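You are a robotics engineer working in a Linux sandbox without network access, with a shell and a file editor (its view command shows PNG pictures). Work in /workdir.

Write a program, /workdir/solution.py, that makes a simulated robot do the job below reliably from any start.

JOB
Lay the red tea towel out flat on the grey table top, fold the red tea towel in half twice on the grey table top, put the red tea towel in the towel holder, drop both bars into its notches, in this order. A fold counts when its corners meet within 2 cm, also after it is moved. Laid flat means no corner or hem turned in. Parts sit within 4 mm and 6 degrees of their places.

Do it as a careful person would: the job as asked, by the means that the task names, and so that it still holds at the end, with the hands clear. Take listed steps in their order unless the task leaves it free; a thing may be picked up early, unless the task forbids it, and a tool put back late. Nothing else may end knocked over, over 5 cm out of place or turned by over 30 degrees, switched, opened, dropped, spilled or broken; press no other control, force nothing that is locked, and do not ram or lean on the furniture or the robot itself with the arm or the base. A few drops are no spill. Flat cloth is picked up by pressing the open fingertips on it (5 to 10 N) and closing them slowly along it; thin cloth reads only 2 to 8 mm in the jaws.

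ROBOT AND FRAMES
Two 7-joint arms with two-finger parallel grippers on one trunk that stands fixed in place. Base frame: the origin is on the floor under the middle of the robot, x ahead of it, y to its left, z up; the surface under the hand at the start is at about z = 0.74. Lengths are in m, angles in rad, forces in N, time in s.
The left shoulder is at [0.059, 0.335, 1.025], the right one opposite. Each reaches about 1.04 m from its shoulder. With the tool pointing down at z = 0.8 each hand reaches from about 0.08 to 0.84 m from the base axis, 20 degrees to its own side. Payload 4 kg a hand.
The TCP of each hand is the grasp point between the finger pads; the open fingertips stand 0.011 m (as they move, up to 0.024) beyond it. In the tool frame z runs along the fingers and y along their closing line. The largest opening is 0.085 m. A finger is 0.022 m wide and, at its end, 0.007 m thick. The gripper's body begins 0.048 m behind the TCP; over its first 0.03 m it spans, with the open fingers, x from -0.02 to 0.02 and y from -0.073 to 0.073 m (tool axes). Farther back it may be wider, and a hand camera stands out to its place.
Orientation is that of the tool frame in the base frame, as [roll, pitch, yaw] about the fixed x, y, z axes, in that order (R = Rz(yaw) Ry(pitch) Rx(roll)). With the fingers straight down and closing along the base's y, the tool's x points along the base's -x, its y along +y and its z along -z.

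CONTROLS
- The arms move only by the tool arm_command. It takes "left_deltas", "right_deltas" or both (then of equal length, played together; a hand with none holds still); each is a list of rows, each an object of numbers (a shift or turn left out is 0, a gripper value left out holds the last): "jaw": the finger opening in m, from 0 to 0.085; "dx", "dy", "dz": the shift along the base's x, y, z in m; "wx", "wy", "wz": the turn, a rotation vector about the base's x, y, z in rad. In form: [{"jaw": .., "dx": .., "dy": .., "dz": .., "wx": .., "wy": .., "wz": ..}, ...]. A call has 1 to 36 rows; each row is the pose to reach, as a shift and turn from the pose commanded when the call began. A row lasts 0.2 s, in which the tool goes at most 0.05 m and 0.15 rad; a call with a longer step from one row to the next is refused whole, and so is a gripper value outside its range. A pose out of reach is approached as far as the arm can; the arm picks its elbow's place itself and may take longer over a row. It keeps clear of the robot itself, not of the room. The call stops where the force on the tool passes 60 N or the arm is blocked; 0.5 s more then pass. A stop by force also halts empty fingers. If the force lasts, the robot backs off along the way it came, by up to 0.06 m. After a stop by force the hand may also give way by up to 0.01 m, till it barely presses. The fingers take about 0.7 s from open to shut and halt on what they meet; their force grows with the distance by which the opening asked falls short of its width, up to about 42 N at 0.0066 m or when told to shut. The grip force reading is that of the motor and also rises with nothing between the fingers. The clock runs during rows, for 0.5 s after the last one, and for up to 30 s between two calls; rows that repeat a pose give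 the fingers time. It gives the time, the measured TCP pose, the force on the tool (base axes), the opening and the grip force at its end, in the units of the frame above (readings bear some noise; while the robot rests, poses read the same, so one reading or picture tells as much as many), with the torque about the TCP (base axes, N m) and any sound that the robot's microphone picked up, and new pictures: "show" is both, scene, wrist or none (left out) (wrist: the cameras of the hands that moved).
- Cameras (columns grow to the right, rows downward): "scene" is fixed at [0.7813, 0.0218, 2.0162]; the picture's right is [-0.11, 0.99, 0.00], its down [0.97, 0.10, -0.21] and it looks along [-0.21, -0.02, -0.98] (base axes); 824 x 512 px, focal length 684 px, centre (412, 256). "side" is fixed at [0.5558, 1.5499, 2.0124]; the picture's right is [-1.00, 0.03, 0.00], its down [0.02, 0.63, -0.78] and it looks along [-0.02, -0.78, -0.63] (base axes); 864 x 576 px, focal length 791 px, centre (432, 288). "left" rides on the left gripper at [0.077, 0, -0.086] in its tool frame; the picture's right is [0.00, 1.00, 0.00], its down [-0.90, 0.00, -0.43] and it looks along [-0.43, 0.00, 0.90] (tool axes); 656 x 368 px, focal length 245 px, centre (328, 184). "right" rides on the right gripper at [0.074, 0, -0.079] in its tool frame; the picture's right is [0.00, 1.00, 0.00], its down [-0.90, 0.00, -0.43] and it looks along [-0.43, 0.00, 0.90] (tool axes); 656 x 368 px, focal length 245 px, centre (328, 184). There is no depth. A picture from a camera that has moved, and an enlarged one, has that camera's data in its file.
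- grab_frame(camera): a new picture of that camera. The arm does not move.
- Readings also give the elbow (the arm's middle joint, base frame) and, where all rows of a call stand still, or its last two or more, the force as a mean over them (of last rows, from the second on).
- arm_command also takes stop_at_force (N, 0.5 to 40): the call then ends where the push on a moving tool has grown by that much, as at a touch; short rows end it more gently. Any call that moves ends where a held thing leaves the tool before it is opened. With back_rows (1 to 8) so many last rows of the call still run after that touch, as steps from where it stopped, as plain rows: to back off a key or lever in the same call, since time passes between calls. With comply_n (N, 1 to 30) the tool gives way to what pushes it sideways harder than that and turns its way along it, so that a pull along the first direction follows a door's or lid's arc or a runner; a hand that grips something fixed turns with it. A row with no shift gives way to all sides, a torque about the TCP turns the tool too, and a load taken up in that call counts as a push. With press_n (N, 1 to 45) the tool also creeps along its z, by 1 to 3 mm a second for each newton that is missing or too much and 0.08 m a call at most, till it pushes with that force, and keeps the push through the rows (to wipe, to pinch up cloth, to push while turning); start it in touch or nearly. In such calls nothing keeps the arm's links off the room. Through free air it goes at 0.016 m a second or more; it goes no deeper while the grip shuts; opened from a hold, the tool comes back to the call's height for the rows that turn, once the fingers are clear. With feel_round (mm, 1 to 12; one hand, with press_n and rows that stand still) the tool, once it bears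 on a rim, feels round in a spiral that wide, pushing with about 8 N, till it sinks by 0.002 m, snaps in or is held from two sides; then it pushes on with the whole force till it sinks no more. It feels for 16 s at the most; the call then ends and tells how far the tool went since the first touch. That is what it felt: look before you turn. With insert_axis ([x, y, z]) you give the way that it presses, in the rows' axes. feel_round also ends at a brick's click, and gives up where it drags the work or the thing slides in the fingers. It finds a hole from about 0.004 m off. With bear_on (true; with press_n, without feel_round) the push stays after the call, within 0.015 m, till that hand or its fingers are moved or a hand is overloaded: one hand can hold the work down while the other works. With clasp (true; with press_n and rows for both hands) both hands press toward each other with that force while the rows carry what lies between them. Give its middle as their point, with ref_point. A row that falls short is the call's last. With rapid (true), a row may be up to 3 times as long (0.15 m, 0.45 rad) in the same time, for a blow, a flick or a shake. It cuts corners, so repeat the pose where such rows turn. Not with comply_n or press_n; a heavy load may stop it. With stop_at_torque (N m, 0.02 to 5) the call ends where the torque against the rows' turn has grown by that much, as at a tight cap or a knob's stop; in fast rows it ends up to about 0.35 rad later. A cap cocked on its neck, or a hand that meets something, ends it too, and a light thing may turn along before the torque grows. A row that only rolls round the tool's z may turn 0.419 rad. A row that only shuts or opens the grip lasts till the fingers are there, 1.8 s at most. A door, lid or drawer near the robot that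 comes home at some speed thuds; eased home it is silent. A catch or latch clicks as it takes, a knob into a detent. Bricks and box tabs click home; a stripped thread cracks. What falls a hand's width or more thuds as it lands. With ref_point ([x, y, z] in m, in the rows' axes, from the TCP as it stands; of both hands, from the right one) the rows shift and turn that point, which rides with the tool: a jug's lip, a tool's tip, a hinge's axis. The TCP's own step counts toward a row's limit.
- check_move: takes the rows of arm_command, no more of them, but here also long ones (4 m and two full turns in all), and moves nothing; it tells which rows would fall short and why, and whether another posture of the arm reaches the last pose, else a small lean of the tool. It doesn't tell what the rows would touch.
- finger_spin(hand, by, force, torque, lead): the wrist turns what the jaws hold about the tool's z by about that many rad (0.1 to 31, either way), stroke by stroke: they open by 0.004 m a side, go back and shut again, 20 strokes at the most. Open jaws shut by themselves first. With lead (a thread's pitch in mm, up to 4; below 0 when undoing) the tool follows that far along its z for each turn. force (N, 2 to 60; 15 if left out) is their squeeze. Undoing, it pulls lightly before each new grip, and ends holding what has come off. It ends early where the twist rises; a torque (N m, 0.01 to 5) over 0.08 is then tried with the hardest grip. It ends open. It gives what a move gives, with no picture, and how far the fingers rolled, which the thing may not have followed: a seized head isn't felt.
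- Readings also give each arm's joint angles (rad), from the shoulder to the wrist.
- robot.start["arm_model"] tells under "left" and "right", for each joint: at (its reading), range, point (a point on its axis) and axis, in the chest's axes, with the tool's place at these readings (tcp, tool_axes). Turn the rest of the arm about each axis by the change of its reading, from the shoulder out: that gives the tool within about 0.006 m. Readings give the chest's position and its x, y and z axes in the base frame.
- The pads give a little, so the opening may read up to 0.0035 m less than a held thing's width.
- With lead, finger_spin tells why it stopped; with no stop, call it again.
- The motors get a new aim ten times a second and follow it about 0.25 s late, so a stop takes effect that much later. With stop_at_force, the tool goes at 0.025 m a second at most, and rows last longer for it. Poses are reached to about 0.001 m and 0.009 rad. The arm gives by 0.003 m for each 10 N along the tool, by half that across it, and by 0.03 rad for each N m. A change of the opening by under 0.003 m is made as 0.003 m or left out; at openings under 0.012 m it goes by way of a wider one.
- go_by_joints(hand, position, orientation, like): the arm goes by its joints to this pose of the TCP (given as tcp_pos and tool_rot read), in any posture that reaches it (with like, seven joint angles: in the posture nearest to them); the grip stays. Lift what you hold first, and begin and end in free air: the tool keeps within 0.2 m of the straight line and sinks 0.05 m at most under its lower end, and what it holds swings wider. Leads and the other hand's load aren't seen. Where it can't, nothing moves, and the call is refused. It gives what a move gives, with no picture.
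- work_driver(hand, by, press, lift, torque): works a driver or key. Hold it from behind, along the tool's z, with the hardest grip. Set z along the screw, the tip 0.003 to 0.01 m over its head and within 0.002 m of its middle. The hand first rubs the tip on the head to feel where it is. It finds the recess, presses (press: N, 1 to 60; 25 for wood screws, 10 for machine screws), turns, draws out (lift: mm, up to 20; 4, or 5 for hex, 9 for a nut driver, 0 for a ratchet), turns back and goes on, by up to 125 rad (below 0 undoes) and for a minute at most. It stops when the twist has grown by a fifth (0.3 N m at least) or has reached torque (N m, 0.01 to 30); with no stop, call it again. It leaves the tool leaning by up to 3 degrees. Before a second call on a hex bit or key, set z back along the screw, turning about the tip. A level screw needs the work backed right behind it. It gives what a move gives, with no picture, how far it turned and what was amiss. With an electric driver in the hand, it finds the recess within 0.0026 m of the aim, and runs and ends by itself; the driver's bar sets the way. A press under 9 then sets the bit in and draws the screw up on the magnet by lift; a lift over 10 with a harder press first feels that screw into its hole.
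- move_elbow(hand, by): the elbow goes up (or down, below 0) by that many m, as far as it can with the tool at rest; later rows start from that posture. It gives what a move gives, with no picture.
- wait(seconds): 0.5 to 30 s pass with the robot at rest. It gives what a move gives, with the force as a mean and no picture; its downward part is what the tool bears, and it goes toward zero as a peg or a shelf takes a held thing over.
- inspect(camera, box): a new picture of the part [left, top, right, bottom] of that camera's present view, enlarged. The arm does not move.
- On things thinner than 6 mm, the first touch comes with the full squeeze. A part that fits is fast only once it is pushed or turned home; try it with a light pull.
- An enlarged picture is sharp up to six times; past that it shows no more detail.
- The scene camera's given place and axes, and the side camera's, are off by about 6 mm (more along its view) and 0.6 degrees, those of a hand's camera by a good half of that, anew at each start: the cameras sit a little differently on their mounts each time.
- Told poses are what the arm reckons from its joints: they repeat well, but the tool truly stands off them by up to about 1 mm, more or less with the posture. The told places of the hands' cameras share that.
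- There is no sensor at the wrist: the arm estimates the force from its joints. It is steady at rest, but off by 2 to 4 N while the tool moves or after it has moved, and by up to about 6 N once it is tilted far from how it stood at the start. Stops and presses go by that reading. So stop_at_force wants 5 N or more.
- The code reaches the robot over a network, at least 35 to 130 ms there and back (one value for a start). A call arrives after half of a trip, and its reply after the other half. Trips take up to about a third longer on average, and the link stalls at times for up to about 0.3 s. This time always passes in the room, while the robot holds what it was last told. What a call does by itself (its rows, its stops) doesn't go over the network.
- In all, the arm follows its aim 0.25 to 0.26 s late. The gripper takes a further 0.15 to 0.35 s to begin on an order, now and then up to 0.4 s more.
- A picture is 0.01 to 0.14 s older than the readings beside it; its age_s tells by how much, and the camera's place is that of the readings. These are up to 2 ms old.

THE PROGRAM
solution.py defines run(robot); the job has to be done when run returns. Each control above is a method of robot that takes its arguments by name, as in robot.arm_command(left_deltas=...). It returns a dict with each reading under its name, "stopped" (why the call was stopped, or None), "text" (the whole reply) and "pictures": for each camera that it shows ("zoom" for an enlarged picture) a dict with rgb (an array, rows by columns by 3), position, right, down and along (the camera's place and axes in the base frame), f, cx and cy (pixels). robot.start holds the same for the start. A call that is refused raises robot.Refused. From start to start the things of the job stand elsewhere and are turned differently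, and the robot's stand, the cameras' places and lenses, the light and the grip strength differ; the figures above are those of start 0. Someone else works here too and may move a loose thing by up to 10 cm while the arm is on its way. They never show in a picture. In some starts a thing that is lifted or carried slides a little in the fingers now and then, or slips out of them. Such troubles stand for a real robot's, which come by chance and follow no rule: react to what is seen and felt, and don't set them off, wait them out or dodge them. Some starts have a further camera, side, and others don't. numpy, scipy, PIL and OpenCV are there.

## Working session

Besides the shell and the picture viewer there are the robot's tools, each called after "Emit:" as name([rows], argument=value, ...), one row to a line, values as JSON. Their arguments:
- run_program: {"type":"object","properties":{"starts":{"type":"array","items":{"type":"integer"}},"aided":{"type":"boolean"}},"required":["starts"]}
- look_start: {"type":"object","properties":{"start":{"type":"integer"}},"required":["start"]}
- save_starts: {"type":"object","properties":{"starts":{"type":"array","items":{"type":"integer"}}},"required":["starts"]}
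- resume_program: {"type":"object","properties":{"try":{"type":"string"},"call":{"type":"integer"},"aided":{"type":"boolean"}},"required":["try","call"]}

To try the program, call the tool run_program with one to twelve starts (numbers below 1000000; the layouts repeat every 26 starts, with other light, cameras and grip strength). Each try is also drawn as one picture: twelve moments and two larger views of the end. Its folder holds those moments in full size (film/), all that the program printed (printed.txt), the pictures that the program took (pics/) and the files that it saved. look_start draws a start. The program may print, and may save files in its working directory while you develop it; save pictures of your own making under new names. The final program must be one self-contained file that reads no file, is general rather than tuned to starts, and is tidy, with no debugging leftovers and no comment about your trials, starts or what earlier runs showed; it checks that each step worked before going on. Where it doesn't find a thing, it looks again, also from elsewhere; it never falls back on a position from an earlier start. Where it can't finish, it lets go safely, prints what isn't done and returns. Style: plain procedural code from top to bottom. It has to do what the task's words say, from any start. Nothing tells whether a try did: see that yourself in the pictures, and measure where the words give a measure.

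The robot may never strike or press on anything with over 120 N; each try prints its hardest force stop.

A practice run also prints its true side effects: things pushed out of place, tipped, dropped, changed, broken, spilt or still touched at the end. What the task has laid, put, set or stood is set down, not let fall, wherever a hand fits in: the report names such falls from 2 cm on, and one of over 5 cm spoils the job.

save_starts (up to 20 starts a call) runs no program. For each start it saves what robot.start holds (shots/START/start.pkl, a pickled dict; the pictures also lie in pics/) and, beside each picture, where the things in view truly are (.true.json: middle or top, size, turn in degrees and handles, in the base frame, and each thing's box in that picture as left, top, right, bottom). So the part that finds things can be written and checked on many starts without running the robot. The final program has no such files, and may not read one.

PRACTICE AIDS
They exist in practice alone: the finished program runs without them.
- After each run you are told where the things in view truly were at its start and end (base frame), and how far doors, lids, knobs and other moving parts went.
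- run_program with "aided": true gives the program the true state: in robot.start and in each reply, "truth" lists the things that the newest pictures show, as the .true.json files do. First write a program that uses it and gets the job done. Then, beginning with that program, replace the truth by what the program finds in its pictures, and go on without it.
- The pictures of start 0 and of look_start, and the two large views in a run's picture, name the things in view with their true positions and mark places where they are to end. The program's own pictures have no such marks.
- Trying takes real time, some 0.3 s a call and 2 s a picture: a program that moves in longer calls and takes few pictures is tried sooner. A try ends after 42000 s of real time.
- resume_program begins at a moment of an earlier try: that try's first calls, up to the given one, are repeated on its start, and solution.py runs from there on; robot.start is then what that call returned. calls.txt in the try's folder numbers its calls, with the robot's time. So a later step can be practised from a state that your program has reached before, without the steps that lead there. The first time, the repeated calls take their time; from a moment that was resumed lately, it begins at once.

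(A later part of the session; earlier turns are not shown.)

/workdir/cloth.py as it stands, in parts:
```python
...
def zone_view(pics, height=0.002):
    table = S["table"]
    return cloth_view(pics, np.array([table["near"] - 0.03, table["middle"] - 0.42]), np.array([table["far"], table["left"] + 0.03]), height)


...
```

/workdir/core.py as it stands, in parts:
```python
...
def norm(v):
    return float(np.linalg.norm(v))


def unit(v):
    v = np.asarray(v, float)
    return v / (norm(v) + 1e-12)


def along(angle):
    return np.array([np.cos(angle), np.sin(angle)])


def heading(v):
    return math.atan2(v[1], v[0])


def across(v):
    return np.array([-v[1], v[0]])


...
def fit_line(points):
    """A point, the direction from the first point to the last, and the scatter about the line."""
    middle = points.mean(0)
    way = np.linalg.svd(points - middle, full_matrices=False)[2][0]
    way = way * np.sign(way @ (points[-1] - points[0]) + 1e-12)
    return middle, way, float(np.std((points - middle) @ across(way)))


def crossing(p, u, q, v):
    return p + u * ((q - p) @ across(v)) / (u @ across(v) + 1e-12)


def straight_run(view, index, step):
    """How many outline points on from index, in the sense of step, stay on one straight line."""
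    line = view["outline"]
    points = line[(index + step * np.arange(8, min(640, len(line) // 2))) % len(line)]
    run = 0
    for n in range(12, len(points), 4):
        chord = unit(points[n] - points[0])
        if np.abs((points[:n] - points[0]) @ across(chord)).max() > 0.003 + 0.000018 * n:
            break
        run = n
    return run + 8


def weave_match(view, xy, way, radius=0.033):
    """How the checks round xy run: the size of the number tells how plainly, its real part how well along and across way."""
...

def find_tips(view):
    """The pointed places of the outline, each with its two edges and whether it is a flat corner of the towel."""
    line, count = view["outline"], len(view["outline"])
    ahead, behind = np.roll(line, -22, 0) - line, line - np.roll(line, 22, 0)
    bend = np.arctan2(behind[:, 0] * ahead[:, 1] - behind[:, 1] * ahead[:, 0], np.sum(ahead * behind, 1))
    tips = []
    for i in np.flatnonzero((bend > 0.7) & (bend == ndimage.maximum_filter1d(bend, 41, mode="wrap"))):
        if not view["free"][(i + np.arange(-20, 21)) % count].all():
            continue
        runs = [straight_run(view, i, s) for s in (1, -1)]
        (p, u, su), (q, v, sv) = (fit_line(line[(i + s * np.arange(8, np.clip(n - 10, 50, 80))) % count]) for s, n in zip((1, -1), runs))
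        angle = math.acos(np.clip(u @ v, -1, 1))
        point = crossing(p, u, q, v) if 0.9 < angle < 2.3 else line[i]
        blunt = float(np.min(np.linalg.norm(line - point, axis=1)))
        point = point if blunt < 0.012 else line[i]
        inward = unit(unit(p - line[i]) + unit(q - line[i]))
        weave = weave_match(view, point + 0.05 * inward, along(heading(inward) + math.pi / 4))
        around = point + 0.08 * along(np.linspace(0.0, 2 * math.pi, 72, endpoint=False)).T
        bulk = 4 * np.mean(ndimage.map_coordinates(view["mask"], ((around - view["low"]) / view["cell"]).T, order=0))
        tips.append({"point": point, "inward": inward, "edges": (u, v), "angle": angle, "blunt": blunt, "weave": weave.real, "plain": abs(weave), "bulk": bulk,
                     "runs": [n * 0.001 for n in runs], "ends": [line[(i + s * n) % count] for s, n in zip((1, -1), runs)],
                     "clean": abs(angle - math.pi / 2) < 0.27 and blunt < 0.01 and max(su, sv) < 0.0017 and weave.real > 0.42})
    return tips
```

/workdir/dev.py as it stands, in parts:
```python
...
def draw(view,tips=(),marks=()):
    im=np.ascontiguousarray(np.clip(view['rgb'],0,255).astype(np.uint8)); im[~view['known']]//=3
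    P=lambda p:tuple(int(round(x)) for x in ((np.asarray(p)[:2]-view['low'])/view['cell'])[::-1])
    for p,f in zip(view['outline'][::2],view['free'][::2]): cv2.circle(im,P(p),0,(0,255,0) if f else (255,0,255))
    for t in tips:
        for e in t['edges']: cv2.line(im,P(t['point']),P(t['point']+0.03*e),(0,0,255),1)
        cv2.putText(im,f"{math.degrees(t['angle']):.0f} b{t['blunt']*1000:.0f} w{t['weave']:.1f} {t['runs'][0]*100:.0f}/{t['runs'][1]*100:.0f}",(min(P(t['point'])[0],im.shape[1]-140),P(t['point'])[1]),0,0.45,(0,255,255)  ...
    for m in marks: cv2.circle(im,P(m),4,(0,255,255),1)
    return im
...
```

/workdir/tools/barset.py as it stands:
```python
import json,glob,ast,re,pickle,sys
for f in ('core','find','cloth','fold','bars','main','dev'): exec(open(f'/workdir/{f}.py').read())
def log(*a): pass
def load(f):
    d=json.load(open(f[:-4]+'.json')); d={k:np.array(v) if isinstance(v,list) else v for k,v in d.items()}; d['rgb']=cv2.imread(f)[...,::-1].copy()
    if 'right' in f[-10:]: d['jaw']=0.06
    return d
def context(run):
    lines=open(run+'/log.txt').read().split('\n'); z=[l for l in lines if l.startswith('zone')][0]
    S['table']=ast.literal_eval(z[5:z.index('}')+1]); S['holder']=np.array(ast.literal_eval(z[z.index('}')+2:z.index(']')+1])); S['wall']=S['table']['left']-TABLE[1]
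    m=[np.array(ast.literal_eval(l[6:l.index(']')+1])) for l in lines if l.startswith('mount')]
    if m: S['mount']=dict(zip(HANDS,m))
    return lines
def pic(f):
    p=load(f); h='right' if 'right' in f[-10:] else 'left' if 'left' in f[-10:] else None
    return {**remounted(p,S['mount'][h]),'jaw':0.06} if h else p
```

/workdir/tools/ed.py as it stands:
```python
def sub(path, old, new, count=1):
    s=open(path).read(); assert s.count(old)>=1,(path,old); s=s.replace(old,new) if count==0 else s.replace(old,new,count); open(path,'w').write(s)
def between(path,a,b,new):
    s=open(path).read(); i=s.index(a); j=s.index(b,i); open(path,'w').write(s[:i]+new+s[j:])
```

View /workdir/pics/m1.jpg

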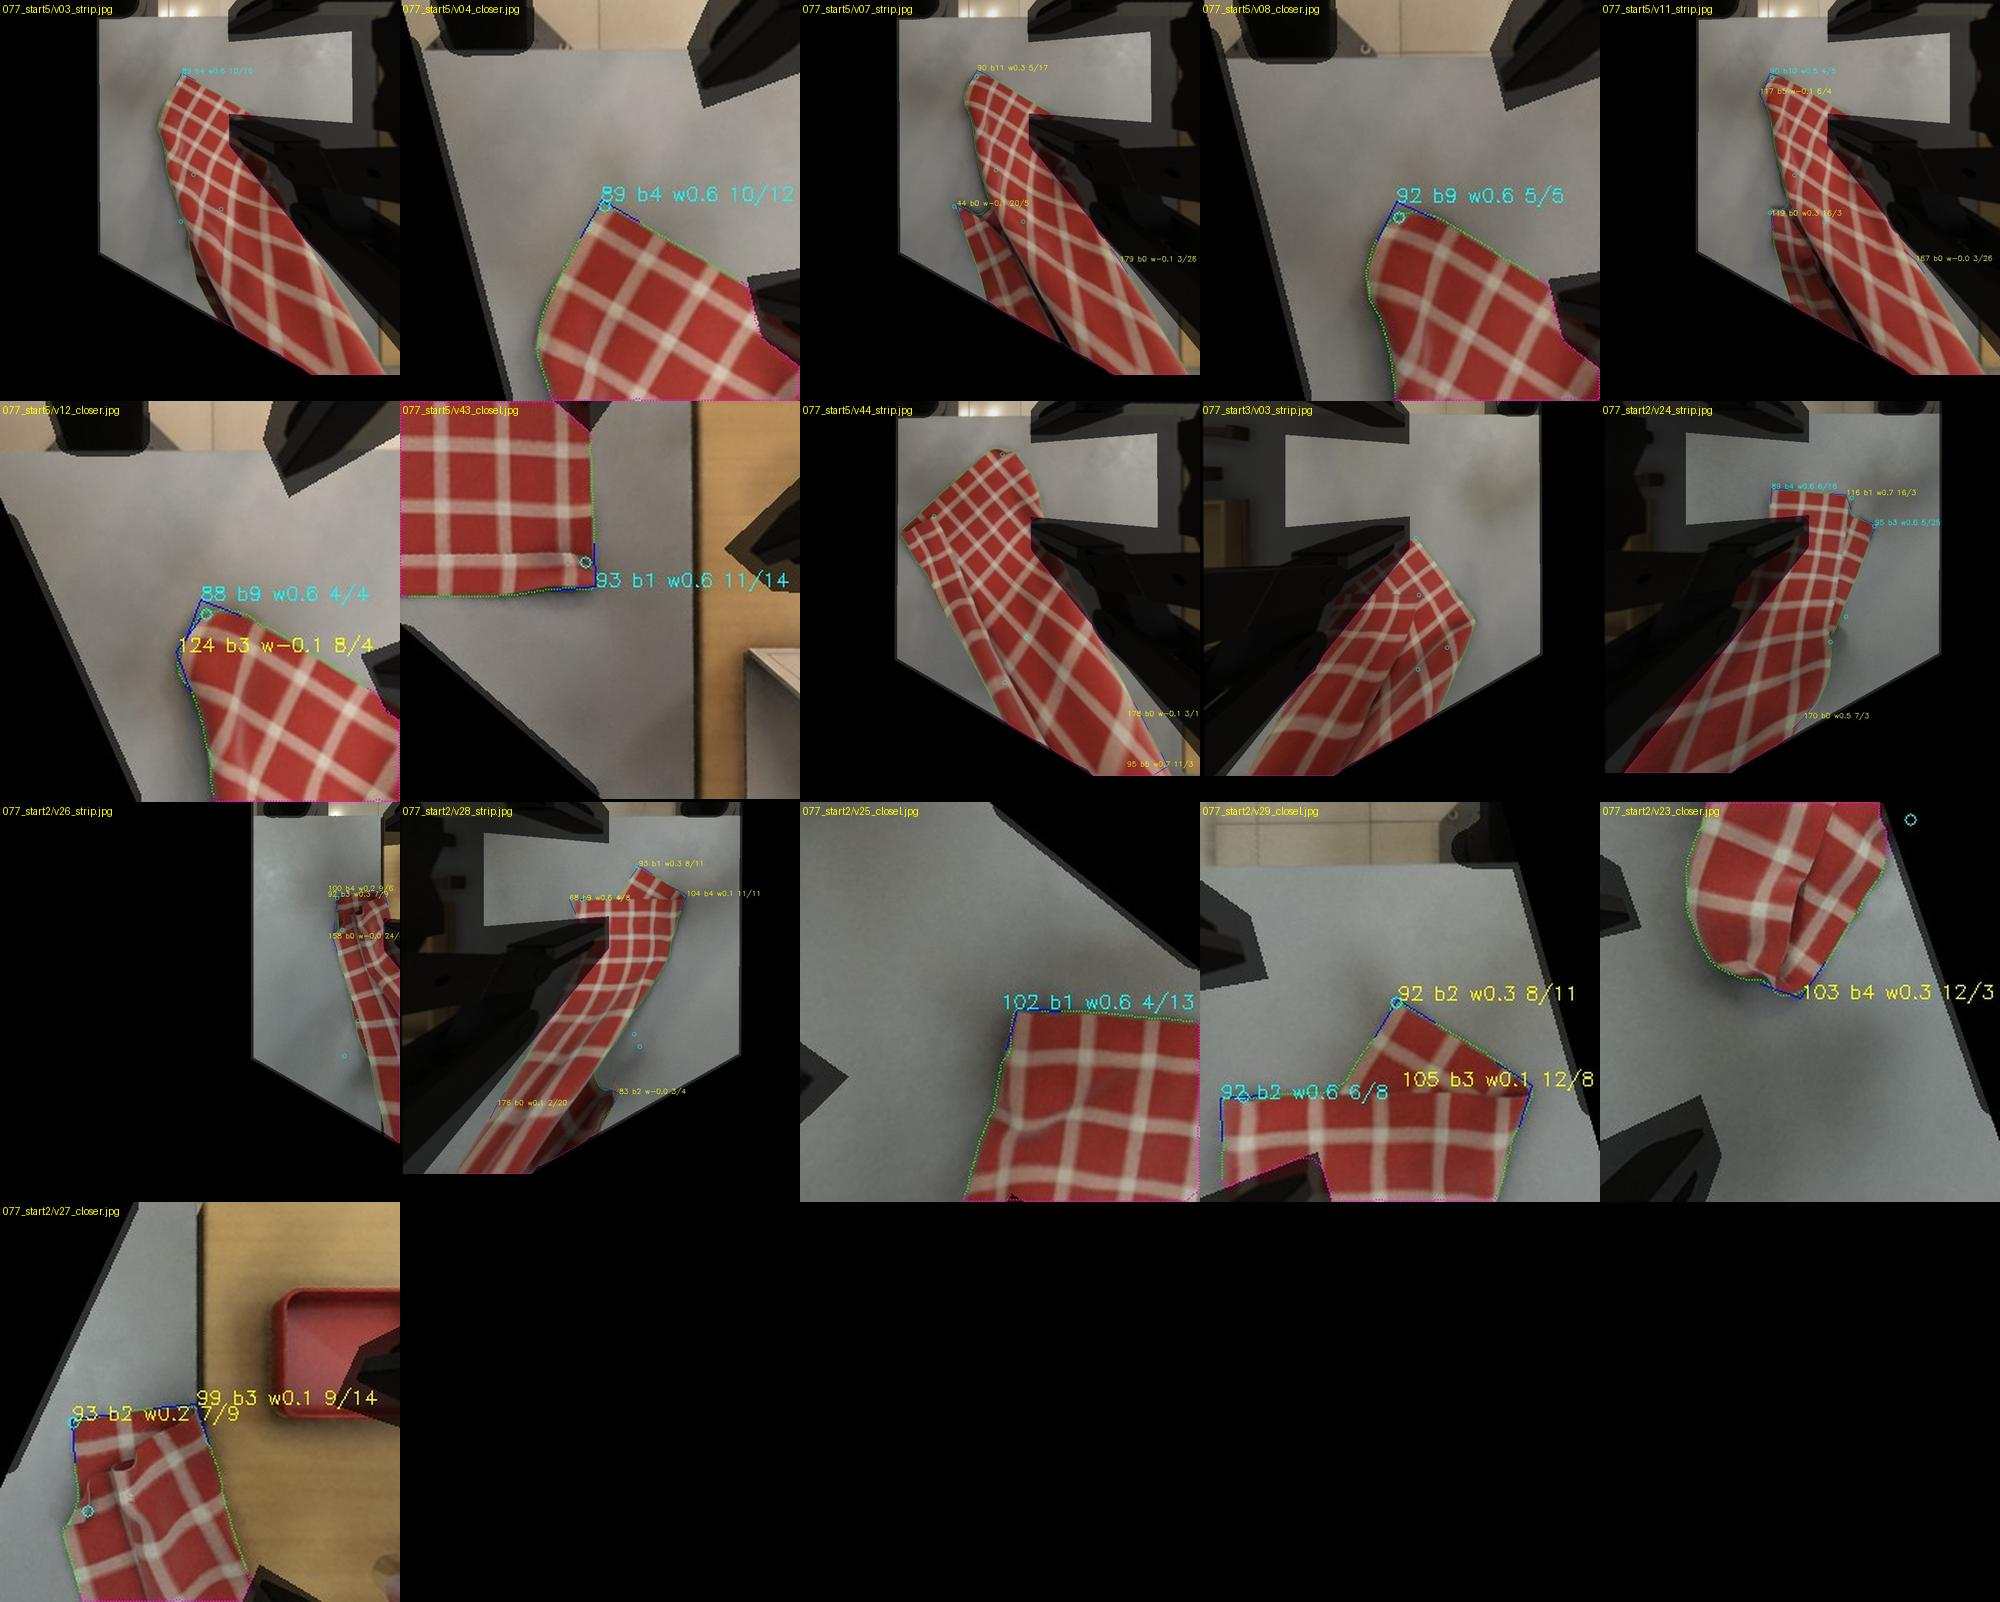

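```bash
cd /workdir; for f in core cloth fold bars main dev; do cp $f.py tools/${f}_077.py; done
python3 - <<'E'
exec(open('tools/ed.py').read())
s=open('core.py').read()
a=s.index('def find_tips(view):')
s=s[:a]+'''def tip_at(view, index):
    """The place of the outline at index as a tip: its point, its inward way, and whether it looks like a flat corner of the towel."""
    line = view["outline"]
    (p, u, su), (q, v, sv) = (fit_line(line[(index + s * np.arange(8, np.clip(straight_run(view, index, s) - 10, 50, 80))) % len(line)]) for s in (1, -1))
    angle = math.acos(np.clip(u @ v, -1, 1))
    point = crossing(p, u, q, v) if 0.9 < angle < 2.3 else line[index]
    blunt = off_outline(view, point)
    point = point if blunt < 0.012 else line[index]
    inward = unit(unit(p - line[index]) + unit(q - line[index]) + 0.3 * across(line[(index + 1) % len(line)] - line[index - 1]) / 0.002 * (angle > 2.3))
    weave = weave_match(view, point + 0.05 * inward, along(heading(inward) + math.pi / 4))
    around = point + 0.08 * along(np.linspace(0.0, 2 * math.pi, 72, endpoint=False)).T
    return {"point": point, "inward": inward, "edges": (u, v), "angle": angle, "blunt": blunt, "weave": weave.real, "plain": abs(weave),
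            "bulk": 4 * np.mean(read_off(view, "mask", around)),
            "clean": abs(angle - math.pi / 2) < 0.27 and blunt < 0.01 and max(su, sv) < 0.0017 and weave.real > 0.42}


def find_tips(view):
    """The pointed places of the outline that are seen whole."""
    line = view["outline"]
    ahead, behind = np.roll(line, -22, 0) - line, line - np.roll(line, 22, 0)
    bend = np.arctan2(behind[:, 0] * ahead[:, 1] - behind[:, 1] * ahead[:, 0], np.sum(ahead * behind, 1))
    peaks = (bend > 0.7) & (bend == ndimage.maximum_filter1d(bend, 41, mode="wrap"))
    return [tip_at(view, i) for i in np.flatnonzero(peaks & ndimage.minimum_filter1d(view["free"], 41, mode="wrap"))]


def corner_toward(view, way):
    """The corner that lies farthest along way, where its two hems would meet if it were not turned in; None if it is not square."""
    line = view["outline"]
    index = np.argmax(line @ way - 9 * ~view["free"])
    hems = []
    for sense in (1, -1):
        fits = {k: fit_line(line[(index + sense * np.arange(k, k + 60)) % len(line)]) for k in range(8, 56, 6)}
        hems.append(fits[min(fits, key=lambda k: fits[k][2] + 1.5e-5 * k)])
    (p, u, su), (q, v, sv) = hems
    point, inward, angle = crossing(p, u, q, v), unit(u + v), math.acos(np.clip(u @ v, -1, 1))
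    blunt, weave = off_outline(view, point), weave_match(view, point + 0.06 * inward, along(heading(inward) + math.pi / 4)).real
    if 1.2 < angle < 2.0 and max(su, sv) < 0.003 and blunt < 0.035 and weave > 0.3:
        return {"point": point, "inward": inward, "edges": (u, v), "angle": angle, "blunt": blunt, "weave": weave, "clean": blunt < 0.008}
    return None
'''
s=s.replace('''def straight_run(view, index, step):''','''def read_off(view, layer, points):
    return ndimage.map_coordinates(view[layer], np.moveaxis((points - view["low"]) / view["cell"], -1, 0), order=1)


def off_outline(view, point):
    return float(np.min(np.linalg.norm(view["outline"] - point, axis=1)))


def straight_run(view, index, step):''')
open('core.py','w').write(s)
sub('dev.py',''' {t['runs'][0]*100:.0f}/{t['runs'][1]*100:.0f}"''','"')
E
cat > /tmp/t2.py <<'E'
exec(open('/workdir/tools/barset.py').read())
for run,f in (('077_start5','v44_strip'),('077_start3','v03_strip')):
    context('/workdir/keep077/'+run); pics,tr=pickle.load(open(f'/workdir/keep077/{run}/{f}.pkl','rb'))
    v=zone_view(pics); line=v['outline']
    ahead, behind = np.roll(line, -22, 0) - line, line - np.roll(line, 22, 0)
    bend = np.arctan2(behind[:, 0] * ahead[:, 1] - behind[:, 1] * ahead[:, 0], np.sum(ahead * behind, 1))
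    print(run,len(line),bend.min(),bend.max(),np.sum(line[:, 0] * np.roll(line[:, 1], -1) - line[:, 1] * np.roll(line[:, 0], -1))/2,v['area'],[t['point'] for t in find_tips(v)])
    print([(line[i].round(3).tolist(),round(bend[i],2),bool(v['free'][i])) for i in np.flatnonzero((np.abs(bend)>.7)&(np.abs(bend)==ndimage.maximum_filter1d(np.abs(bend),41)))])
E
python3 /tmp/t2.py
```

```text
077_start5 1779 -1.214463124944127 1.380737065515398 0.14073022396553528 0.141507 [array([1.00202308, 0.49658794]), array([0.90521057, 0.44561962])]
[([0.554, -0.016], np.float64(1.22), False), ([1.02, 0.356], np.float64(0.78), False), ([1.02, 0.479], np.float64(1.0), False), ([0.996, 0.493], np.float64(1.06), True), ([0.896, 0.421], np.float64(-1.21), True), ([0.53, 0.236], np.float64(-1.16), False), ([0.522, 0.258], np.float64(1.38), False)]
077_start3 1368 -0.8634596523734681 1.982689390881489 0.09516217458360877 0.095758 []
[([0.562, -0.25], np.float64(1.91), True), ([0.922, -0.505], np.float64(-0.86), True), ([1.018, -0.571], np.float64(1.98), False), ([0.562, -0.249], np.float64(1.9), True)]
```

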